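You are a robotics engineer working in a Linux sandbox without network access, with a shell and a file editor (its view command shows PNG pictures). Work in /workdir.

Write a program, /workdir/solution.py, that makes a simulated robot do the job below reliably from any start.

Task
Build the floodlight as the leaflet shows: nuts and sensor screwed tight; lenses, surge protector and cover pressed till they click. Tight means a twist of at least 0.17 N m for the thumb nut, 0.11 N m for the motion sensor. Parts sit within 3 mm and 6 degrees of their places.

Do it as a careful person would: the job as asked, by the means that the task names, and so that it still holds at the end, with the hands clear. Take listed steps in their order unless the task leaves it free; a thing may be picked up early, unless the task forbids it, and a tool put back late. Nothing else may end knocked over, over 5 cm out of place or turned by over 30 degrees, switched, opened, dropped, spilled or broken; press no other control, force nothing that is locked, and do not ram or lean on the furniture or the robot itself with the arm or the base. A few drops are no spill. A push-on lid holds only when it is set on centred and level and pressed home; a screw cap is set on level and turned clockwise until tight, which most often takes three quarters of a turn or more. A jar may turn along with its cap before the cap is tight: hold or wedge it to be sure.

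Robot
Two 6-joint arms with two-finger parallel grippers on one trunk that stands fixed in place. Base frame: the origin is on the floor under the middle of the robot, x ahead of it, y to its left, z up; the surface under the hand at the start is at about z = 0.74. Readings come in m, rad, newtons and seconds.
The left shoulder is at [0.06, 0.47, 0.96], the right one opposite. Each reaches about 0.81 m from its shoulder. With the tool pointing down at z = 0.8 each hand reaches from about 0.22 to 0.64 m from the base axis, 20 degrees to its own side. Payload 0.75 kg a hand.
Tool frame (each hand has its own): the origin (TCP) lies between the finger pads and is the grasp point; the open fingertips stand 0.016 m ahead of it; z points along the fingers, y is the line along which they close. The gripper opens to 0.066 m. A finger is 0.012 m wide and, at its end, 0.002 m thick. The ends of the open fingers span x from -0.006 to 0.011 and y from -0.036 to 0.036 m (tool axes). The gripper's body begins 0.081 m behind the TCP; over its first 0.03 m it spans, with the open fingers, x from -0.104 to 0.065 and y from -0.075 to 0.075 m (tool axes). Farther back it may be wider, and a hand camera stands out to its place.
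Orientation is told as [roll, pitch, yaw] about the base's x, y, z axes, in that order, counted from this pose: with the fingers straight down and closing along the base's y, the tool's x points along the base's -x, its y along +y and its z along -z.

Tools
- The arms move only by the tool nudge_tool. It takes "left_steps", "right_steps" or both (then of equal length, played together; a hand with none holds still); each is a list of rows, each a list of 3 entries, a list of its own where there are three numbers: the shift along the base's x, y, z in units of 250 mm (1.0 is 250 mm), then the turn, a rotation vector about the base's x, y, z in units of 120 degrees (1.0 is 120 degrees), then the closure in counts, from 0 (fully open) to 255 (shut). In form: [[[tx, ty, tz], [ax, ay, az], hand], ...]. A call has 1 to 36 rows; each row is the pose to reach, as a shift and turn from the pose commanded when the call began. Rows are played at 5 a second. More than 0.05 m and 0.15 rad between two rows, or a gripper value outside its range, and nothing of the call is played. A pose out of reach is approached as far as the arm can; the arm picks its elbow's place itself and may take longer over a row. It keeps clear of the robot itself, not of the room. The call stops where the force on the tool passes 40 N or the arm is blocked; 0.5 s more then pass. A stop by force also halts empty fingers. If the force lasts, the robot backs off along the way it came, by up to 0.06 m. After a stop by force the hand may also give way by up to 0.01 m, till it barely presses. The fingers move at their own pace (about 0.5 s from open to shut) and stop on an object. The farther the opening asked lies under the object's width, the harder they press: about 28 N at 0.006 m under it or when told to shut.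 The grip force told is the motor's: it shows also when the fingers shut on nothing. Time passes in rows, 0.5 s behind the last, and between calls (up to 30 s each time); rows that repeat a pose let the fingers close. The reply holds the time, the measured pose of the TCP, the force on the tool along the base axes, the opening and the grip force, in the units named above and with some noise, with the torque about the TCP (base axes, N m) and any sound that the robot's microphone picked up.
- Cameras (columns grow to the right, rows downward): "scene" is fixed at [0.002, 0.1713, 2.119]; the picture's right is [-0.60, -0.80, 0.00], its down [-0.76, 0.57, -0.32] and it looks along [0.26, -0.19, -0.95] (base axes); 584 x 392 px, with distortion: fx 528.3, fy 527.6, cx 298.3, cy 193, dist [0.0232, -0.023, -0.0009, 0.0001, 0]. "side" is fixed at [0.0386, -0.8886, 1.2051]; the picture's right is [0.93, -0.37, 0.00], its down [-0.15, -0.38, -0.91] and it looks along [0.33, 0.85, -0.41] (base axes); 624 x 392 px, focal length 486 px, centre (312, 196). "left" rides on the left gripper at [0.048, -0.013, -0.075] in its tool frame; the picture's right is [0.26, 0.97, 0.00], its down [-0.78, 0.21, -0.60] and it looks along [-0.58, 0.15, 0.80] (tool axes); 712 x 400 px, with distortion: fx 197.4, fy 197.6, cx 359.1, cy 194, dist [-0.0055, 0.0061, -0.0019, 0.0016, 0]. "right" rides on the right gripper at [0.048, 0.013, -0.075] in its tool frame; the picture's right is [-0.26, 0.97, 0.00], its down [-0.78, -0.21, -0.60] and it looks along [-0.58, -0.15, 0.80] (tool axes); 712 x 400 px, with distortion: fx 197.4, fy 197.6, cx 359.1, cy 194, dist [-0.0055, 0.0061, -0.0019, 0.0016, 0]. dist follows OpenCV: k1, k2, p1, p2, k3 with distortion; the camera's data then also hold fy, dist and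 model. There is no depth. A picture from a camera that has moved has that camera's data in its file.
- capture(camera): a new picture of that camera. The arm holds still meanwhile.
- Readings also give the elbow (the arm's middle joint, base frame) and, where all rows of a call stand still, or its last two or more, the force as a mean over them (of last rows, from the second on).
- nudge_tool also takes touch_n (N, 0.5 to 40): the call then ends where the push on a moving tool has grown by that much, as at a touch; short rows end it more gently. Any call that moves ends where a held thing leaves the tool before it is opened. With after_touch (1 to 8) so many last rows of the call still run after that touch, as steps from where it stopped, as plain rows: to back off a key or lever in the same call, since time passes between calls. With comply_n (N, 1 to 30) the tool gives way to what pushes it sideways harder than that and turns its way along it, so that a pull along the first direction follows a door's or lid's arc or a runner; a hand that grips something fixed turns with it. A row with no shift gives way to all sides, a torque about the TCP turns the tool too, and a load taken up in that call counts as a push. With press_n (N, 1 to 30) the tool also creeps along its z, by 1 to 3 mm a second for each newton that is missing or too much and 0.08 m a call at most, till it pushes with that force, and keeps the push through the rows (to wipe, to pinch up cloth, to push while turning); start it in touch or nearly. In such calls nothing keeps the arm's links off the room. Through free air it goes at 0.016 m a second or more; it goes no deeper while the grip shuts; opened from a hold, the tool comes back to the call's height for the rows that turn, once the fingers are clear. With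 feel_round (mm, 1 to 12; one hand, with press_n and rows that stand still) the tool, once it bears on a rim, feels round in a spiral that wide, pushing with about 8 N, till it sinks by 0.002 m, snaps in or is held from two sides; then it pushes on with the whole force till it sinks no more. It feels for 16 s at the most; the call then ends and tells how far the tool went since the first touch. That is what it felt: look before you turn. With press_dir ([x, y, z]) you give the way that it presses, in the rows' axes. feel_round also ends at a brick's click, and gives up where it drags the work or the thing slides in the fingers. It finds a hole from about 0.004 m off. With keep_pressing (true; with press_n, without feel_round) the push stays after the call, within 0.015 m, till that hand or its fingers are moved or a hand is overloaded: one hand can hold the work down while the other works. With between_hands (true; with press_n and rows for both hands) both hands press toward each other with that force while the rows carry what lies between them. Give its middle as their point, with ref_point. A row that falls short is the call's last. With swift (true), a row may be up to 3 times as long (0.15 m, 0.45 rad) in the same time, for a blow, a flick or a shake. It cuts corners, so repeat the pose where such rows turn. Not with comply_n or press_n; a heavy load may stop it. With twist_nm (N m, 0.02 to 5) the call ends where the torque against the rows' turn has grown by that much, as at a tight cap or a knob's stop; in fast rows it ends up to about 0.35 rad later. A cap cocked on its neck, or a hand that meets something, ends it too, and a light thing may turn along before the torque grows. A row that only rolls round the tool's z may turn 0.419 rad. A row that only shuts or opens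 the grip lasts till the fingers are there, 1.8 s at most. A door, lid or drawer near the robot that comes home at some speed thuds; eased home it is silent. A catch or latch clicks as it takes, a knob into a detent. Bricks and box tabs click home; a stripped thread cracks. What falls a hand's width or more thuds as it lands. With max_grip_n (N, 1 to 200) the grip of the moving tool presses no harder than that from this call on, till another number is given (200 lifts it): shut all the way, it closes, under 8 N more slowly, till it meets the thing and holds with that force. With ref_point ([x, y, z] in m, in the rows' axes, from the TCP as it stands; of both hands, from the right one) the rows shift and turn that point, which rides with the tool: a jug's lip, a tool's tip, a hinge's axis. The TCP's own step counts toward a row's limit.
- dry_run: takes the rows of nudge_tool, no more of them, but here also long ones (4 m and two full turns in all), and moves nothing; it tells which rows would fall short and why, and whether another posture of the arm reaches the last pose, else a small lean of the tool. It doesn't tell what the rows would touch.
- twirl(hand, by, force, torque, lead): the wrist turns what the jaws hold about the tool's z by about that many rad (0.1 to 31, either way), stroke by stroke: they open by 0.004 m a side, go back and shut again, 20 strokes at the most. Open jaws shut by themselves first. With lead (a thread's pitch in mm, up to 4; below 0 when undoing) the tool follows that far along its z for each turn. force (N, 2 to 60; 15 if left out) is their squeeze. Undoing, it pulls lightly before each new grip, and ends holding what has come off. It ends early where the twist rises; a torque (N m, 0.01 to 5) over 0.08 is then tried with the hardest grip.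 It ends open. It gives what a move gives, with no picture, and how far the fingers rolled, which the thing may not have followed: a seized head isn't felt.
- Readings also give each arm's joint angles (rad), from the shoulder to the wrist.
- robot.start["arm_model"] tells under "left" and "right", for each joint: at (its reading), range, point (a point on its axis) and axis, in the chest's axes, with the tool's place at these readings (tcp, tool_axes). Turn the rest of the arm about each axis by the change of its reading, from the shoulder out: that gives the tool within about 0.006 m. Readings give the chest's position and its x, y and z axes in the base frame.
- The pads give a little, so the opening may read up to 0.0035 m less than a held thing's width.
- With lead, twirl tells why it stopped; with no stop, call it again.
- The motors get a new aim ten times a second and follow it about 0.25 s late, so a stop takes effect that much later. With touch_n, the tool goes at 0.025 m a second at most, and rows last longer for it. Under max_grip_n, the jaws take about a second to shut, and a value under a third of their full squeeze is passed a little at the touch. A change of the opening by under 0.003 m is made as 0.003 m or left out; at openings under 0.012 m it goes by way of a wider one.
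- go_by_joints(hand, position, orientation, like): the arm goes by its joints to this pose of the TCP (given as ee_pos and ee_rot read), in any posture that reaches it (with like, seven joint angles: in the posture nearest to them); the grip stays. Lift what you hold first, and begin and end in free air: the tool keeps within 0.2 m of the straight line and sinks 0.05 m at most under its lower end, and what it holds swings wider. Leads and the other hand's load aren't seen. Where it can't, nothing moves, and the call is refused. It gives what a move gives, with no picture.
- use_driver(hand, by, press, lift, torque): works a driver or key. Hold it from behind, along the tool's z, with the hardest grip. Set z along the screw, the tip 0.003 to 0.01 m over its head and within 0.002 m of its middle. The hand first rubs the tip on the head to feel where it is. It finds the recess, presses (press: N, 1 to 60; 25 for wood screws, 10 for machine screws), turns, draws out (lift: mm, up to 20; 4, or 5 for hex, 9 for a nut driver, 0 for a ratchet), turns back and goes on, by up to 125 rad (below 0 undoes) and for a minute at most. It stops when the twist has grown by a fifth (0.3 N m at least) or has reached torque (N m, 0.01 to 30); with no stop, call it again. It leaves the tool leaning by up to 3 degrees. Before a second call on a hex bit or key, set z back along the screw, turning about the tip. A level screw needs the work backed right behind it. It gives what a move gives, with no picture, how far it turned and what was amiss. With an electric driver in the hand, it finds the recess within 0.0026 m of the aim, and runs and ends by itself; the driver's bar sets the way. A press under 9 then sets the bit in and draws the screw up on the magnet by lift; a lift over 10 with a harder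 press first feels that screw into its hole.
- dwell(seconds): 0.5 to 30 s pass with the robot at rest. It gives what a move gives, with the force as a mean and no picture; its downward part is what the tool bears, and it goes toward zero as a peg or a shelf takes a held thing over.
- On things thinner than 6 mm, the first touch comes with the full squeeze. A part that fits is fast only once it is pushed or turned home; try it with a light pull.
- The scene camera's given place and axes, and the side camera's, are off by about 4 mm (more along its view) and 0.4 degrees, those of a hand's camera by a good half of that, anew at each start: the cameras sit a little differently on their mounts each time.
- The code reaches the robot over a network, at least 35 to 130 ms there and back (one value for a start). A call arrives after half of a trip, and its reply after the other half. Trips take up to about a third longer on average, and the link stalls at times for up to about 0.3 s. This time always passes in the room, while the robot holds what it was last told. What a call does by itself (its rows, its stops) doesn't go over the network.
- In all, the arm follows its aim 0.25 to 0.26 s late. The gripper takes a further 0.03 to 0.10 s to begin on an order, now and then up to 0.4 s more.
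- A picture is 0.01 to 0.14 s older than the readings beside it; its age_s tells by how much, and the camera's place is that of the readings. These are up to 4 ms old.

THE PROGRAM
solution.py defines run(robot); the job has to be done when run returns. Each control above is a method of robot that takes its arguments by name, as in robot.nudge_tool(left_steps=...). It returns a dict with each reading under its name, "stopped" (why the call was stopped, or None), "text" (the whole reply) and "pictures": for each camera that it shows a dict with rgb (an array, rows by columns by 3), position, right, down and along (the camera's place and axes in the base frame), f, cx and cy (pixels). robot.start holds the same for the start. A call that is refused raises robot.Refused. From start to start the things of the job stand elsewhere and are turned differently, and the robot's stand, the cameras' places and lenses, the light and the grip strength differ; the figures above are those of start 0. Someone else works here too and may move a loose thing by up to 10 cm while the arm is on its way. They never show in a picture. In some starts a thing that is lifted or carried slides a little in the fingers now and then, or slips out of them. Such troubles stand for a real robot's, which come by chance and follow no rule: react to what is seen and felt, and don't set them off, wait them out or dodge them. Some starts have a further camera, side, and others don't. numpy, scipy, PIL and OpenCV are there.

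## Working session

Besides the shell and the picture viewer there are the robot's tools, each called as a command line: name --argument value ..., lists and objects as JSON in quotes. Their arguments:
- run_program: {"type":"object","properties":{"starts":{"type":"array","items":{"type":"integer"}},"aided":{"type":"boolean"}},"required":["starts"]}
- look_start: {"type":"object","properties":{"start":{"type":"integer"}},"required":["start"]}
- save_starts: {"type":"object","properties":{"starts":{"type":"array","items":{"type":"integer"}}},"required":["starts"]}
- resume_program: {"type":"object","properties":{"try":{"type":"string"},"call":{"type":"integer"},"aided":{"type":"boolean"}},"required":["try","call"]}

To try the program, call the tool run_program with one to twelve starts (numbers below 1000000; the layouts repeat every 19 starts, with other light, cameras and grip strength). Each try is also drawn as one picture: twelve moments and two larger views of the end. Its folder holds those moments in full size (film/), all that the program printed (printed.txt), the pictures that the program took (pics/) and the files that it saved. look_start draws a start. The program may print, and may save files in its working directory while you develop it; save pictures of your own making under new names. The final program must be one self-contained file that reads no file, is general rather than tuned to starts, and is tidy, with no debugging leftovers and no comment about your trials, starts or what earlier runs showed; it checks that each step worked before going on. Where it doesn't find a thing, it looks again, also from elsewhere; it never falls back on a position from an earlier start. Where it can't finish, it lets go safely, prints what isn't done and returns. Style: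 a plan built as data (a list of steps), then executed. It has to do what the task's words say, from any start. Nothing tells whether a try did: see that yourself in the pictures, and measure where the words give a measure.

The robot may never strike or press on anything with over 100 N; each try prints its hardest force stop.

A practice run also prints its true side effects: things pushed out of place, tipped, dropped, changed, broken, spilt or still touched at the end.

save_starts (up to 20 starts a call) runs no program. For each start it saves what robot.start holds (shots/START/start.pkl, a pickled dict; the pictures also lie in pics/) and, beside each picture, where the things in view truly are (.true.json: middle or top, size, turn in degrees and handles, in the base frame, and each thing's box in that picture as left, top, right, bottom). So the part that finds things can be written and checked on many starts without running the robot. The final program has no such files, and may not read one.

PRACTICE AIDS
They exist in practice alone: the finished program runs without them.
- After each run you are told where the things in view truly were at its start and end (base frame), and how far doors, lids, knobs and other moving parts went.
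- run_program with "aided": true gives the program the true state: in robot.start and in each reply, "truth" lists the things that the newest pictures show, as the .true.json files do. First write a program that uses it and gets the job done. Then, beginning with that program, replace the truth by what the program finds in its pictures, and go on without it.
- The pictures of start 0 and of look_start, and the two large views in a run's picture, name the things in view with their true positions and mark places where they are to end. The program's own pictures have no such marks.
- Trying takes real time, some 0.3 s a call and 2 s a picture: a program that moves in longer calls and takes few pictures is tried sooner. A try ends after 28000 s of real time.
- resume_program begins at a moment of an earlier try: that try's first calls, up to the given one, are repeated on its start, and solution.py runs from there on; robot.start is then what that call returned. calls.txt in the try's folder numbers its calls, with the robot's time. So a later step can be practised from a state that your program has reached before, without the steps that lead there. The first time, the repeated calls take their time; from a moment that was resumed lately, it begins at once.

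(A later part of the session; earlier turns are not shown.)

View /workdir/v/a.png

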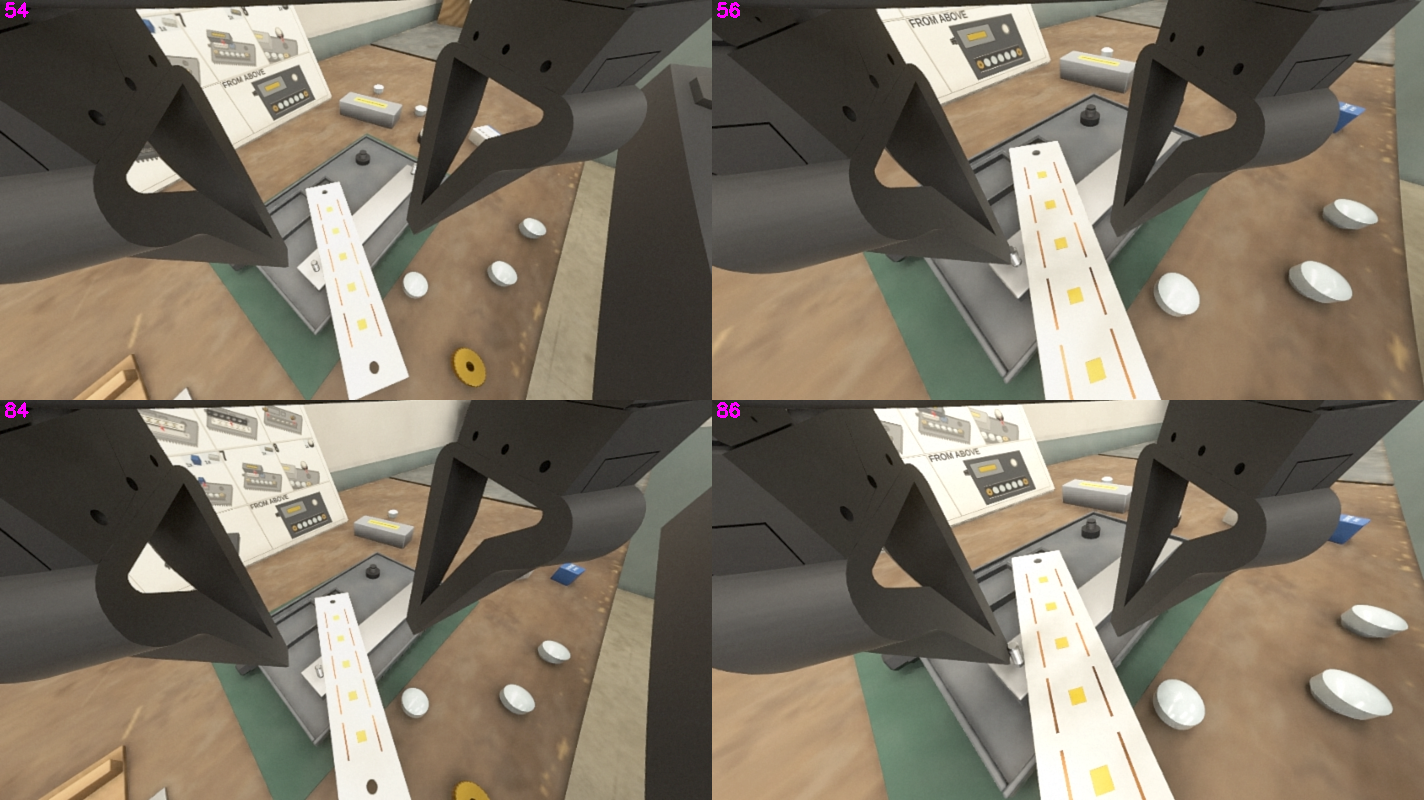

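```bash
cd /workdir && ./lg 041_start135 0 1 'xxxx' | sed -n 24,110p | cut -c1-150; python3 dev/pic.py 041_start135 52 54 75 77 raw=1 w=2
```

```text
 50 91.5 LANDED ([-5, 33, 25], 10)
 50 91.5 SURVEY 13 of 13 [] body [424.4 98.8 0. ] []
 50 91.5 PICK diode board [421. 132. 770.] tilt 15 left lean 16 yaw 270.00 cost 15.46
 51 102.5 mv l [424. 158. 879.] miss [0.2 -0.6 -0.8 0.2 -0.4 0.1] e [2 5 17 -5 -6 5]
 52 102.5 fit body 0.87 [-0.5 -0.2 -0.1 -0.1 -0.1 -0.1]
 52 102.5 fit board/0 0.92 [2.8 0.3 0.4 1.5 3.7 2.6]
 52 102.5 found 0.92 [418.7 132. 771.1] slant 11 true [0.5 -0.3 -0.6 10. -87. ]
 53 105.8 mv l [421. 134. 802.] miss [0.1 0.1 -0.6 0.2 0.1 -0.4] e [-1 8 -1 -3 6 -4]
 54 105.8 fit board/0 0.99 [-0.9 -0. -1. -0.1 0.1 0. ]
 54 105.8 found 0.99 [419.3 132.1 770. ] slant 11 true [-0.2 -0.3 0.5 10. -87. ]
 55 106.8 mv l [422. 134. 797.] miss [-0.1 -0.1 -0.3 0.1 -0.2 -0.1] e [2 4 6 -3 -3 0]
 56 107.6 st [-0.3 0.2 0.3 -0. ] e [2 3 9 -1 -5 -2] F [0 -1 4]
 57 108.3 st 0 [-1.1 0.8 0.2 -0.1] e [2 13 9 -2 1 -2] F [-10 7 1]
 58 109.3 st 1 [-1.8 2. 6. 0.1] e [1 7 8 -2 1 1] F [-7 5 3]
 59 110.0 st 1 [-0.9 1.5 5. 0.3] e [0 -5 8 -3 8 8] F [-6 4 13]
 60 110.8 st 1 [-0.8 1.4 4.9 0.5] e [0 -7 8 -3 9 10] F [-9 8 15]
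 60 110.8 LEFT 4.48
 61 111.8 st 0 [0.1 -0.3 0.4 -0.2] e [1 13 8 -2 1 4] F [-4 2 3]
 62 112.7 open (48,) 48.00 0.90
 63 113.7 st 1 [0.9 1.4 4.8 0.2] e [-2 -6 6 -2 6 1] F [-2 3 11]
 64 114.4 st 1 [1. 1.4 4.7 0.3] e [-2 -7 6 -1 6 3] F [-2 3 12]
 64 114.4 LEFT 4.48
 65 115.4 st 0 [-0.1 -0. 0.2 -0. ] e [-3 14 6 0 -1 0] F [2 -1 3]
 66 121.4 open (0,) 46.40 33.20
 67 123.6 mv l [385. 102. 826.] miss [-2.1 -0.4 -4.5 0.5 0.7 -0.3] e [2 17 -1 4 8 -5]
 67 123.6 TROUBLE the diode board isn't in the fingers
 68 124.3 st 0 [1.4 -0.8 -0.8 0.2] e [1 18 2 4 3 -3] F [5 -5 1]
 69 125.5 open (8.0,) 8.00 0.00
 70 127.2 mv l [386. 100. 868.] miss [0.2 -1. -1.6 0.1 0.2 -0.4] e [-1 37 9 2 3 -7]
 71 131.4 mv l [297. 598. 1012.] miss [-3.1 -1.6 2.4 0.4 -0.9 -0.1] e [1 -2 18 1 -6 -2]
 73 132.2 fit body 0.48 [0.3 0.3 -0. 0. 0. 1. ]
 73 132.2 SURVEY 13 of 13 [] body [423.9 98.5 -0. ] []
 73 132.2 PICK diode board [421. 128. 768.] tilt 14 left lean 15 yaw 270.00 cost 98.43
 74 142.4 mv l [426. 152. 880.] miss [1.4 -0.6 -1.4 0. -0.3 -0. ] e [-1 8 13 -4 -5 1]
 75 142.4 fit body 0.89 [0.1 0.3 -0.2 -0.1 -0.1 1. ]
 75 142.4 fit board/0 0.93 [3.3 1.3 2. 0.5 4.4 2.8]
 75 142.4 found 0.93 [418.4 127.1 770.7] slant 10 true [0.8 -0.4 -0.2 10. -87. ]
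 76 146.1 mv l [421. 126. 802.] miss [0.1 -0.7 0.2 -0.2 0.2 -0.2] e [-2 7 0 3 3 -5]
 77 146.1 fit board/0 0.98 [-0.7 0.5 -0.6 0.1 -0.1 -0.1]
 77 146.1 found 0.98 [418.9 126.7 770. ] slant 10 true [0.2 0. 0.5 10. -87. ]
 78 147.2 mv l [421. 125. 792.] miss [0.4 -0.5 0.4 0.1 0.2 -0. ] e [1 9 7 1 8 0]
 79 148.0 st [0.9 -0.6 3.4 0.1] e [0 -2 8 2 9 1] F [-11 10 10]
 80 148.8 st [0.9 -0.7 3.4 0.2] e [0 -1 8 2 10 3] F [-10 9 11]
 81 149.5 st [0.9 -0.8 3.4 0.2] e [0 -2 7 1 10 5] F [-10 10 11]
 82 150.3 st [1. -0.8 3.3 0.2] e [0 -1 7 1 10 7] F [-9 8 10]
 83 151.0 st [1.1 -0.9 3.3 0.2] e [0 -1 6 1 10 9] F [-10 9 10]
 84 151.8 st [1.1 -0.9 3.3 0.3] e [0 -2 6 1 9 13] F [-9 9 10]
 85 152.6 st [1.5 -1.2 3.3 0.3] e [0 -1 5 -1 7 17] F [-3 2 13]
 86 153.4 st 0 [0. -0.3 1.2 -0.8] e [1 13 3 -2 5 4] F [-13 12 2]
 87 154.4 st [2.4 -1.8 3.5 -0.5] e [0 -2 3 0 0 -4] F [-6 6 8]
 88 155.1 st [2.3 -1.9 3.5 -0.4] e [1 0 -3 -2 0 -7] F [-9 8 7]
 89 155.9 st [2.2 -2. 3.5 -0.4] e [0 -1 -5 -1 -2 -11] F [1 -1 9]
 90 156.6 st [1.8 -1.8 3.6 -0. ] e [1 -3 -5 -2 -5 -9] F [-6 5 8]
 91 157.4 st [1.8 -1.7 3.6 0. ] e [1 -3 -4 -2 -10 -9] F [2 -2 7]
 92 158.2 st [1.8 -1.7 3.6 0.1] e [0 -2 -5 -1 -12 -9] F [10 -9 7]
 93 158.9 st [0.1 -0.5 3.8 0.1] e [1 -3 -5 -1 -7 -7] F [-5 4 8]
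 94 159.9 st 0 [-2.1 1.7 0.5 0.4] e [2 14 -5 -2 1 2] F [8 -7 5]
 95 160.8 st [-1.5 1.1 3.8 0.8] e [1 -2 -4 0 11 13] F [4 -4 14]
 96 161.6 st [-0.9 0.8 3.7 0.8] e [1 -2 -4 0 18 23] F [4 -2 16]
 97 162.5 st [0.4 0. 3.5 0.6] e [1 -3 -3 -2 17 30] F [5 -4 7]
 98 163.2 st [0.9 -0. 3.3 0.1] e [0 -2 -1 -1 16 28] F [-2 2 15]
 99 164.0 st [0.9 0. 3.4 -0.1] e [0 -2 -1 -4 19 27] F [-10 8 13]
 100 164.7 st [0.9 -0.1 3.4 -0.2] e [0 -2 0 -5 19 24] F [-10 9 12]
 101 165.5 st [1. -0.2 3.6 -0.1] e [-1 -2 0 -5 20 23] F [-6 6 14]
 102 166.4 st 0 [0.1 -0.2 0.2 0. ] e [-2 13 0 -1 12 19] F [2 -3 8]
 102 166.4 TROUBLE the fingers don't get round the diode board
 103 167.2 st 0 [-0. 0. 0.1 -0.3] e [-2 14 -1 -2 14 13] F [2 -1 5]
 104 168.9 open (64.4,) 64.00 0.10
 105 170.6 mv l [421. 124. 835.] miss [0.2 -0.9 -2.6 -0.1 -0. -0.1] e [1 38 15 1 -6 -1]
 106 175.0 mv l [298. 598. 1010.] miss [-1.6 -1.5 -0.2 -0. -0.1 -0.2] e [3 14 12 2 -1 -3]
 108 175.8 fit body 0.47 [0.5 0. -0. 0. 0. 0.1]
 108 175.8 SURVEY 13 of 13 [] body [424. 98.8 1. ] []
 108 175.8 PICK diode board [421. 128. 771.] tilt 6 left lean 6 yaw 270.00 cost 24.50
 109 185.1 mv l [423. 152. 882.] miss [0.3 -1.4 -1. 0. -0.1 0.2] e [1 9 13 -1 -2 6]
 110 185.1 fit body 0.94 [0.4 -0.1 -0.6 -0.1 -0.1 -0.1]
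 110 185.1 fit board/0 0.79 [2.6 1.5 -0.9 0.2 -4.7 2.8]
 110 185.1 found 0.79 [418.7 126.9 770.4] slant 10 true [0.4 -0.2 0.1 10. -87. ]
 111 188.5 mv l [422. 128. 802.] miss [1. 0.7 0.1 0.2 -0.1 -0.1] e [-2 6 12 -4 3 0]
 112 188.5 fit board/0 0.98 [-0.5 0.4 -0.3 0. 0.3 0. ]
 112 188.5 found 0.98 [419.1 126.6 770. ] slant 10 true [0. 0.1 0.5 10. -87. ]
 113 189.8 mv l [422. 127. 792.] miss [0.7 0.8 -0.1 -0. -0.1 0. ] e [-3 4 6 0 -2 -1]
 114 190.5 st [0.9 0.7 3.8 0.1] e [-3 -4 7 -5 1 4] F [-4 6 8]
 115 191.3 st [0.9 0.7 3.8 0.2] e [-4 -2 7 -7 5 6] F [-10 10 9]
 116 192.0 st [1.2 0.5 3.8 0.4] e [-6 -2 5 -8 9 12] F [-2 2 11]
 117 192.8 st [1.4 0.2 3.7 0.5] e [-6 -1 3 -9 13 19] F [-3 6 12]
 118 193.6 st [1.5 0.1 3.7 0.2] e [-7 -3 5 -11 12 21] F [-6 6 12]
 119 194.3 st [1.7 -0. 3.9 0. ] e [-10 -2 3 -7 14 15] F [-8 8 11]
```

View /workdir/v/a.png

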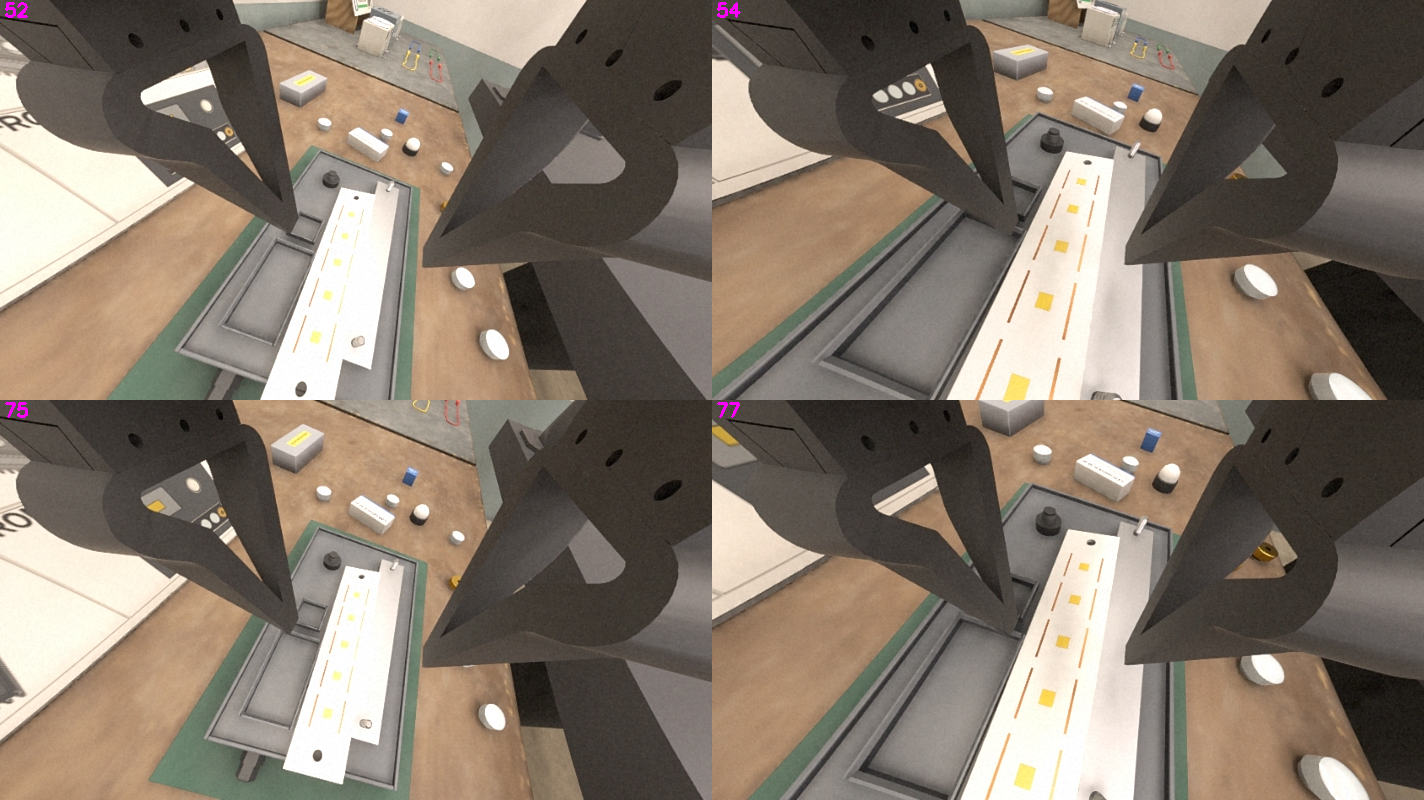

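```bash
cd /workdir && ./lg 041_start137 4 6 ' mv | st | open |fit body' | cut -c1-190 | head -150
```

```text
 421 628.1 STEP 4 lens
 424 632.9 SURVEY 9 of 9 [] body [419.1 85.5 -0.4] []
 424 632.9 PICK lens [268. -378. 740.] tilt 0 right lean 8 yaw -15.00 cost 2.20
 426 637.4 fit lens/0 0.92 [0.1 0.5 -0.5 0. 0. 0. ]
 426 637.4 found 0.92 [268.5 -378.2 739.5] slant 0 true [-0.7 -0. 0.5 0. 100. ]
 428 638.8 fit lens/0 1.00 [-0. 0.3 -0.4 0.1 -0. 0. ]
 428 638.8 found 1.00 [268.8 -378.3 739.1] slant 0 true [-1. 0. 0.9 0. 100. ]
 435 650.5 DROP at row 21 of 26
 436 651.2 TROUBLE the right arm has dropped it
 442 660.4 LANDED ([-52, -269, 0], 90)
 442 660.4 SURVEY 9 of 9 [] body [419.1 85.5 -0.4] []
 442 660.4 PICK lens [364. -184. 740.] tilt 0 right lean 12 yaw 45.00 cost 2.59
 444 665.6 fit lens/0 0.68 [-0.3 5.6 -4.1 6.3 2.5 -0. ]
 444 665.6 found 0.83 [366.2 -192. 748.7] slant 90 true [-1.6 -0.2 3.3 90. 179. ]
 444 665.6 PICK lens [366. -192. 749.] tilt 90 right lean 17 yaw 73.64 cost 4.87
 446 678.7 fit lens/0 0.74 [-0.6 1.8 0.9 0. -0. -0. ]
 446 678.7 found 0.74 [366. -191.1 746.8] slant 90 true [-1.5 -1.2 5.2 90. 179. ]
 448 684.4 fit lens/0 0.71 [0.8 -0.6 0.3 0.1 0. 0. ]
 448 684.4 found 0.71 [366.7 -190.9 747.6] slant 90 true [-2.1 -1.4 4.4 90. 179. ]
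 453 689.1 LEFT 2.33
 455 691.2 PUT [276. -117. 752.] tilt 90
 461 698.1 LEFT 1.96
 464 702.0 PICK lens [276. -119. 752.] tilt 90 right lean 37 yaw 90.00 cost 9.66
 466 710.0 fit lens/0 0.68 [-0.5 1.2 -1.9 0. -0. -0. ]
 466 710.0 found 0.68 [275.5 -120.5 750.7] slant 90 true [0.2 0.2 1.3 90. 180. ]
 468 714.9 fit lens/0 0.61 [0.2 1.3 -1.1 0.1 0.1 0. ]
 468 714.9 found 0.61 [275.7 -121.6 749.4] slant 90 true [0. 1.3 2.6 90. 180. ]
 473 720.1 PUT [240. 36. 740.] tilt 0
 478 729.0 LEFT 6.39
 481 733.1 PICK lens [241. 38. 740.] tilt 0 left lean 0 yaw 195.00 cost 4.67
 485 746.9 fit lens/0 0.84 [-1.9 -0.2 0.6 0. 0. -0. ]
 485 746.9 found 0.84 [241.9 36.2 740.6] slant 0 true [1.8 -0.4 -0.6 0. -125. ]
 487 752.1 fit lens/0 0.92 [-0.1 0.2 0.2 0.1 0. 0. ]
 487 752.1 found 0.92 [241.8 36. 740.8] slant 0 true [2. -0.3 -0.8 0. -125. ]
 493 760.6 fit lens/0 0.82 [0.8 1.4 -1.1 -0. 0.2 -0. ]
 493 760.6 held [-1.2 -0.8 26.6] part [-35.3 -60.8 64.4 -0.4 -0.2 179.7] true [1. -0.7 0.6 0. -50. ]
 495 762.2 fit lens/0 0.80 [0.2 0. -0. 0. 0. -0. ]
 495 762.2 held [-1.2 -0.9 26.7] part [-37.5 -58.7 51.7 0.6 -1.4 179.9] true [2.2 -0.5 0.3 1. -50. ]
 498 766.0 LEFT 1.94
 503 773.0 fit lens/0 0.75 [-0.1 0.2 1. 0.1 0. -0. ]
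 503 773.0 held [-1.3 -0.8 25.7] part [-35.5 -62.8 51.6 -0.2 0.8 -179.8] true [1.5 0.1 0.4 0. -50. ]
 503 773.0 TROUBLE the lens hasn't clicked home
 503 773.0 PUT [288. 168. 740.] tilt 0
 509 781.4 LEFT 3.57
 518 793.7 SURVEY 9 of 9 [] body [416.3 86.1 -0.6] []
 518 793.7 PICK lens [282. -36. 740.] tilt 0 left lean 0 yaw -75.00 cost 1.62
 520 800.3 fit lens/0 0.86 [3.4 -0.9 0.7 0. 0. -0. ]
 520 800.3 found 0.86 [278.5 -36. 740.7] slant 0 true [2.3 -0.2 -0.7 0. 59. ]
 522 805.2 fit lens/0 0.95 [0.1 -0. 0.3 0.1 0. -0. ]
 522 805.2 found 0.95 [278.4 -36. 741. ] slant 0 true [2.4 -0.2 -1. 0. 59. ]
 531 815.4 fit lens/0 0.79 [0.6 -0.3 -1. 0. 0.1 -0. ]
 531 815.4 held [-1.3 -0.6 26.4] part [-36.9 -59.1 65.6 0.3 0.1 -149.9] true [1.2 -0.2 1.4 0. 73. ]
 533 817.2 fit lens/0 0.76 [0.2 -0.1 0.1 0. 0. -0. ]
 533 817.2 held [-1.3 -0.8 26.3] part [-36.2 -59.6 53.4 -0.1 0.9 -150.1] true [1.2 0.1 0.6 1. 73. ]
 540 823.5 LEFT 1.12
 545 830.4 fit lens/0 0.76 [-0.1 0.2 1. 0.1 -0. 0. ]
 545 830.4 held [-1.5 -0.7 25.3] part [-33.7 -61.5 51.2 -0.4 0.8 -149.5] true [0.7 -0.4 1.8 1. 73. ]
 545 830.4 TROUBLE the lens hasn't clicked home
 545 830.4 PUT [276. 36. 740.] tilt 0
 551 838.1 LEFT 3.78
 560 851.1 SURVEY 9 of 9 [] body [414.8 87. -1. ] []
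 560 851.1 PICK lens [278. 36. 740.] tilt 0 left lean 0 yaw 255.00 cost 1.17
 562 858.0 fit lens/0 0.86 [3.4 -0.5 0.6 0. 0. -0. ]
 562 858.0 found 0.86 [274.8 37.4 740.6] slant 0 true [1.9 -0.7 -0.6 0. 103. ]
 564 862.7 fit lens/0 0.94 [-0.2 0.5 0.1 0.1 0. -0. ]
 564 862.7 found 0.94 [274.8 36.9 740.7] slant 0 true [1.9 -0.2 -0.7 0. 103. ]
 570 869.5 fit lens/0 0.79 [0.8 1.4 -0.8 0. 0.2 -0. ]
 570 869.5 held [0.4 -0.8 25.7] part [-36.5 -60.9 64.9 0.3 0. -165.2] true [1.2 0. 0.1 0. 132. ]
 572 871.1 fit lens/0 0.77 [0.2 -0. 0. 0. 0. -0. ]
 572 871.1 held [0.4 -1. 25.7] part [-37.6 -59.7 52.7 -0.2 1. -165.2] true [1.3 -0.2 0.3 1. 132. ]
 581 878.9 LEFT 1.11
 586 885.4 fit lens/0 0.77 [-0. 0. 0.9 0.1 -0. 0. ]
 586 885.4 held [0.3 -1. 24.8] part [-35.2 -61.3 52.7 -0.3 0.9 -164.8] true [1.2 -1. 0.3 1. 133. ]
 586 885.4 TROUBLE the lens hasn't clicked home
 586 885.4 PUT [276. 36. 740.] tilt 0
 592 893.4 LEFT 5.49
 601 907.5 SURVEY 9 of 9 [] body [414.2 88.2 -1.3] []
 601 907.5 PICK lens [280. 34. 740.] tilt 0 left lean 4 yaw -30.00 cost 2.31
 603 913.2 fit lens/0 0.88 [-0.1 -2.3 0.4 0. -0. 0. ]
 603 913.2 found 0.88 [278.1 35.2 740.4] slant 0 true [1.7 0.5 -0.4 0. 89. ]
 605 918.0 fit lens/0 0.99 [0.5 -0. -0.1 0.1 -0. -0. ]
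 605 918.0 found 0.99 [277.8 34.8 740.3] slant 0 true [2. 0.9 -0.3 0. 89. ]
 612 925.8 fit lens/0 0.74 [0.6 0.9 -0.8 0. 0.1 0. ]
 612 925.8 held [0.1 -0.6 25.1] part [-38.2 -57.6 60.8 -0.1 1.1 -149.9] true [0.3 -0.5 1.2 1. 59. ]
 614 927.5 fit lens/0 0.79 [0.2 0. -0. 0. 0. -0. ]
 614 927.5 held [0.1 -0.8 25.2] part [-36.6 -59.6 53.5 -0.7 1. -149.9] true [0.7 -0.4 0.5 1. 59. ]
 623 935.3 LEFT 0.94
 628 942.0 fit lens/0 0.80 [0.1 -0.2 0.5 0.1 0. -0. ]
 628 942.0 held [0.2 -0.9 24.6] part [-34.6 -61.1 52.3 -0.5 0.9 -149.8] true [1.3 -0.5 0.7 1. 59. ]
 628 942.0 TROUBLE the lens hasn't clicked home
 628 942.0 PUT [276. 36. 740.] tilt 0
 633 948.5 LEFT 5.69
 642 961.1 SURVEY 9 of 9 [] body [413.1 89.1 -1.9] []
 642 961.1 PICK lens [280. 36. 740.] tilt 0 left lean 4 yaw -75.00 cost 2.05
 644 967.1 fit lens/0 0.92 [2.2 -0.3 0.4 0. 0. 0. ]
 644 967.1 found 0.92 [277.8 35.7 740.4] slant 0 true [1.9 0. -0.4 0. 46. ]
 646 971.5 fit lens/0 0.95 [0.3 0.3 -0.3 0. 0. -0. ]
 646 971.5 found 0.95 [277.6 35.3 740.2] slant 0 true [2.1 0.4 -0.2 0. 46. ]
 652 978.6 fit lens/0 0.75 [0.6 0.7 -0.9 0. 0.2 0. ]
 652 978.6 held [2. -0.6 28.3] part [-36.3 -58.3 62.7 0.3 0.4 -164.9] true [1. 0. 1.3 1. 44. ]
 654 980.1 fit lens/0 0.75 [0.2 -0.1 0. 0. 0. -0. ]
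 654 980.1 held [2. -0.8 28.3] part [-35.7 -60.2 52.8 -0.2 1. -164.9] true [1.6 -0.1 1.2 1. 44. ]
 661 986.3 LEFT 7.88
 663 988.3 fit lens/0 0.82 [0.1 -0.1 0.2 0. 0. -0. ]
 663 988.3 held [2.1 -0.9 28.1] part [-36. -60.5 52.1 -0.6 1.1 -165.2] true [1.7 -0.1 0.9 1. 43. ]
 668 993.4 LEFT 0.93
 673 1000.1 fit lens/0 0.78 [-0.1 0. 0.9 0.1 0. 0. ]
 673 1000.1 held [2. -0.8 27.2] part [-35.7 -60.9 51.8 -0.6 1.2 -165. ] true [1.4 -0.6 1.2 1. 44. ]
 673 1000.1 TROUBLE the lens hasn't clicked home
 673 1000.1 DONE lens true [2.6 -1.5 17. 1. 44. ]
 673 1000.1 RESULT 4 lens ([-52, -269, 0], 90) FAILED 6
 673 1000.1 PUT [276. 36. 740.] tilt 0
 680 1008.5 LEFT 4.00
 686 1016.4 STEP 5 lens
 689 1021.2 SURVEY 8 of 8 [] body [412.4 89.8 -2.2] []
 689 1021.2 PICK lens [278. 36. 740.] tilt 0 left lean 0 yaw -60.00 cost 0.61
 691 1026.9 fit lens/0 0.86 [1. -1.2 0.6 0. 0. 0. ]
 691 1026.9 found 0.86 [276.5 36.6 740.6] slant 0 true [1.2 0.2 -0.6 0. 61. ]
 693 1031.5 fit lens/0 0.93 [0.6 0.1 -0.2 0.1 -0. -0. ]
 693 1031.5 found 0.93 [276.1 36.1 740.5] slant 0 true [1.7 0.6 -0.5 0. 61. ]
 700 1039.7 DROP at row 5 of 11
 701 1040.5 TROUBLE the left arm has dropped it
 707 1048.9 LANDED ([-122, -50, -3], 54)
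 707 1048.9 SURVEY 8 of 8 [] body [412.4 89.8 -2.2] []
 707 1048.9 PICK lens [272. 100. 740.] tilt 0 left lean 0 yaw -60.00 cost 0.58
 709 1054.4 fit lens/0 0.83 [0.1 -0.5 0.3 0. 0. 0. ]
 709 1054.4 found 0.86 [271.6 100.4 740.5] slant 0 true [1.2 0.3 -0.5 0. 61. ]
 711 1058.9 fit lens/0 0.94 [0. 0.5 -0.5 0.3 0. -0. ]
 711 1058.9 found 0.94 [271.7 100. 739.9] slant 0 true [1. 0.7 0.1 0. 61. ]
 717 1066.0 fit lens/0 0.70 [0.6 0.3 -0.8 0. 0.1 0. ]
 717 1066.0 held [-0.2 -0.6 27.1] part [-39. -27.1 62.4 -0.2 1. -164.6] true [0.8 0.1 1.6 1. 44. ]
 719 1067.6 fit lens/0 0.82 [0.2 -0. 0. 0. 0. -0. ]
 719 1067.6 held [-0.1 -0.9 27. ] part [-36.2 -29.7 52.9 -0.5 0.7 -165.3] true [1.3 -0.3 1.1 1. 44. ]
 722 1070.3 LEFT 0.45
 727 1077.0 fit lens/0 0.75 [-0.1 0.1 1. 0.1 -0. -0. ]
 727 1077.0 held [-0.2 -0.7 26. ] part [-34.5 -33.1 55.6 -0.3 -0.1 -165.1] true [1. 0.5 1.4 1. 44. ]
 727 1077.0 TROUBLE the lens hasn't clicked home
 727 1077.0 PUT [276. 24. 740.] tilt 0
 732 1083.7 LEFT 5.45
 741 1096.5 SURVEY 8 of 8 [] body [412.5 90. -2.4] []
 741 1096.5 PICK lens [276. 24. 740.] tilt 0 left lean 0 yaw -75.00 cost 0.83
 743 1102.4 fit lens/0 0.83 [1.3 -1.1 0.7 0. 0. -0. ]
 743 1102.4 found 0.83 [274.5 24.7 740.7] slant 0 true [2.3 0. -0.7 0. 76. ]
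 745 1107.2 fit lens/0 0.94 [0.2 -0.1 -0.1 0.1 0. 0. ]
 745 1107.2 found 0.94 [274.2 24.7 740.6] slant 0 true [2.5 -0. -0.6 0. 76. ]
 751 1114.3 fit lens/0 0.78 [0.8 0.7 -1. 0. 0.2 -0. ]
 751 1114.3 held [0.2 -0.8 25.3] part [-36.9 -29.8 63.7 0.3 0.4 -149.8] true [0.5 0.2 0.3 0. 89. ]
 753 1116.0 fit lens/0 0.80 [0.2 -0.1 0.1 0. 0. 0. ]
 753 1116.0 held [0.3 -0.9 25.2] part [-35.4 -30.6 53.9 -0.4 0.5 -150.1] true [1.3 -0. 1.1 1. 89. ]
 756 1119.1 LEFT 0.82
```

```bash
cd /workdir && ./lg 041_start137 1 2 ' mv | st | open |fit body' | cut -c1-190 | head -50; sed -n 160,202p src/b_shapes.py
```

```text
 90 138.2 STEP 1 lens plate
 93 143.8 SURVEY 12 of 12 [] body [417. 87.2 0. ] []
 93 143.8 PICK lens plate [384. 416. 756.] tilt 0 left lean 0 yaw -0.00 cost 0.08
 95 148.2 fit plate/1 0.88 [2.5 3.1 -0.3 -0.1 -0. 0.2]
 95 148.2 found 0.88 [387.1 413.5 755.7] slant 0 true [-2.4 -1.8 0.3 0. 0. ]
 97 150.8 fit plate/1 0.86 [0.3 0.5 -0.4 -0.1 0. -0. ]
 97 150.8 found 0.86 [387.6 413.2 755.3] slant 0 true [-2.9 -1.5 0.7 0. 0. ]
 104 160.8 DROP at row 10 of 21
 105 161.6 TROUBLE the left arm has dropped it
 111 169.7 LANDED ([-56, 175, 0], 174)
 111 169.7 SURVEY 12 of 12 [] body [417. 87.2 0. ] []
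 111 169.7 PICK lens plate [363. 266. 753.] tilt 8 left lean 4 yaw -16.88 cost 8.11
 113 175.4 fit plate/1 0.76 [3.8 -0. -1.9 -2.2 -0.1 -1.1]
 113 175.4 found 0.76 [362.1 262. 751.1] slant 6 true [-1. -0.3 -0.1 174. -18. ]
 115 182.4 fit plate/1 0.77 [0.6 -0.1 -0.2 0.1 0.8 -0. ]
 115 182.4 found 0.77 [361.7 261.2 750.9] slant 6 true [-0.7 0.4 0.2 174. -18. ]
 121 192.5 fit plate/0 0.89 [1.2 -0. -0.2 0.1 0.2 0.6]
 121 192.5 held [-0.8 -1.2 15.9] part [-37.8 2.1 71.8 0.3 -0. -179.4] true [0.5 -0.1 -0.8 180. -89. ]
 123 194.4 fit plate/0 0.90 [0. 0. 0. -0. 0. -0.]
 123 194.4 held [-0.8 -1.3 15.8] part [-36.6 0.2 60.7 -0.3 0.6 -179.9] true [1.5 -0.4 -0.7 179. -90. ]
 132 202.3 LEFT 8.95
 134 204.2 fit plate/0 0.93 [0. -0.2 -0. -3.5 0.1 -0.3]
 134 204.2 held [-0.6 -1.3 15.9] part [-35.6 -1.8 60.3 0.2 -5.5 179.5] true [1.5 0.1 -1.3 177. -90. ]
 147 216.3 LEFT 1.32
 151 220.4 fit plate/0 0.91 [0. -0.7 0.5 -0.1 0. 0.1]
 151 220.4 DONE lens plate true [1.2 -1.2 0. 180. -90. ]
 151 220.4 RESULT 1 plate ([-56, 175, 0], 174) ok 1
WOOD = np.array([130.0, 98.0, 72.0])
IVORY, FROSTED, YELLOW, BRASS, GLARE = (220, 212, 198), (215, 222, 220), (235, 210, 70), (110, 70, 12), 240
ROW_X, STUD_Y, LENS_PITCH = -37.0, 88.0, 30.0
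FLOOR_Z, PAD_Z, STUD_Z, POCKET_Z, BOSS_Z = 23.0, 33.0, 50.0, 29.0, 31.0
FULL_OPENING, FINGER_REACH, PLATFORM_EDGE = 66.1, 16.0, 178.0

PLATFORM_SHAPE = [Hull(list(itertools.product((-150, PLATFORM_EDGE), (-600, 600), (768, 832))), 60)]
LEAFLET_SHAPE = [Hull([(x, y, z) for x, z in ((-6, 0), (-6, 16), (130, 275), (200, 0)) for y in (-216, 216)], 230)]
MAT_SHAPE = [Block((0, 0), (100, 160), (2.9, 3), (62, 95, 72), (62, 95, 72))]
RACK_SHAPE = [Block((0, 0), (60, 70), (0, 6), WOOD), Block((0, 0), (82, 10), (0, 5), 200),
              *[Block((0, y), (60, 5), (6, 16), WOOD) for y in (-55, 55)]]
BODY_SHAPE = [
    Block((0, 0), (75, 125), (18, FLOOR_Z), 115, 55),
    Block((ROW_X, 0), (15.75, 99.8), (FLOOR_Z, PAD_Z), 225, 90),
    Block((38, -72), 10.9, (FLOOR_Z, BOSS_Z), 45, 42),
    Block((38, -72), 5, (BOSS_Z, 40), 45, 45),
    *[Block((ROW_X, y), 2.9, (PAD_Z, STUD_Z - 1), 160, 160) for y in (-STUD_Y, STUD_Y)],
    *walls((0, 0), (75, 125), 2.5, (FLOOR_Z, 27.1)),
    *walls((38, 68.2), (20.7, 37.8), 1.8, (FLOOR_Z, POCKET_Z)),
    *walls((38, 6.1), (14.9, 14.9), 2.2, (FLOOR_Z, POCKET_Z)),
    Hull(list(itertools.product((-74, 74), (-124, 124), (3, 18))), 55),
    Hull(list(itertools.product((28, 48), (125, 144), (8, 26))), 55),
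]
BOARD_LOOKS = [[Block((0, 0), (22.1, 100.1), (0, 3), 240, 170, [((0, y), 3.3) for y in (-STUD_Y, STUD_Y)])]]
PLATE_HOLES = [((0, y), 3.2) for y in (-STUD_Y, STUD_Y)] + [((0, n * LENS_PITCH), 10) for n in range(-2, 3)]
PLATE_LOOKS = [[Block((0, 0), (20, 100), (0, 6), top, 32, PLATE_HOLES)] for top in (70, 105)]
NUT_LOOKS = [[Block((0, 0), 12.15, (5, 12.2), top, BRASS), Block((0, 0), 11.3, (12.2, 13), top, top),
              Block((0, 0), 7, (0, 5), top, BRASS), Block((0, 0), 3, (-0.05, 13.05), (60, 40, 10))]
             for top in ((185, 130, 35), (240, 215, 95), GLARE)]
LENS_LOOKS = [[Block((0, 0), 12, (6.4, 15.3), FROSTED, 195), *dome(12.5, 15.3, 17.1, FROSTED, 3),
               Block((0, 0), 9.8, (5.9, 6.4), 150, 150), Block((0, 0), 8.5, (0, 6.4), FROSTED, 150)]]
SURGE_LABELS = ([Block((x, 0), (2, 6.3), (24, 24.1), (190, 205, 235)) for x in (-3.2, 3.2)],
                [Block((0, y), (6.3, 2), (24, 24.1), (190, 205, 235)) for y in (-3.2, 3.2)])
SURGE_LOOKS = [[Block((0, 0), (11.75, 11.75), (0, 24), top, (35, 55, 100)), *label]
               for top in ((70, 105, 165), (140, 160, 215), GLARE) for label in SURGE_LABELS]
DRIVER_STRIPES = [Block((side * (18.05 - half), 0), (half, 35), (22, 22.1), (90, 135, 205), 130)
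                  for half in (1.85, 1.1) for side in (-1, 1)]
DRIVER_LOOKS = [[Block((0, 0), (18, 35), (0, 22), 235, 130), stripe] for stripe in DRIVER_STRIPES]
COVER_LOOKS = [[Block((0, 0), (24, 60.5), (0, 30), 165, 85), Block((0, 0), (8.1, 35.1), (30, 30.1), YELLOW, YELLOW)]]
SENSOR_LOOKS = [[Block((0, 0), 16, (0, 14), 38, 32), Block((0, 0), 14, (14, 16), IVORY, IVORY),
                 *dome(14, 15.5, 29.3, IVORY, 8)]]
```

```bash
cd /workdir && ./lg 041_start136 1 2 ' mv | st | open |fit body' | cut -c1-150 | head -14;  python3 dev/pic.py 041_start137 95 97 115 151 raw=1 w=2
```

```text
 74 123.6 STEP 1 lens plate
 77 129.2 SURVEY 12 of 12 [] body [415.6 -10.6 -0.3] []
 77 129.2 PICK lens plate [388. 328. 756.] tilt 0 left lean 4 yaw -0.00 cost 1.08
 79 134.1 fit plate/1 0.90 [-1.1 -3.2 -0.7 -0.1 0. -0.3]
 79 134.1 found 0.90 [384.8 329.1 755.3] slant 0 true [0.4 -1.7 0.7 0. 0. ]
 81 136.5 fit plate/1 0.89 [0.6 0.2 0.3 -0.2 0. -0. ]
 81 136.5 found 0.89 [385. 328.5 755.5] slant 0 true [0.2 -1.1 0.5 0. 0. ]
 87 148.0 DROP at row 18 of 22
 88 148.8 TROUBLE the left arm has dropped it
 94 157.9 LANDED ([-25, 55, 36], 0)
 94 157.9 SURVEY 12 of 12 [] body [415.6 -10.6 -0.3] []
 94 157.9 PICK lens plate [391. 44. 784.] tilt 20 left lean 19 yaw -73.12 cost 6.25
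 96 166.1 fit plate/1 0.84 [-2.8 -1. -6.9 8.5 18.3 0.6]
 96 166.1 found 0.84 [391.1 46.1 776.3] slant 0 true [0.1 -1.8 -0.3 0. -72. ]
```

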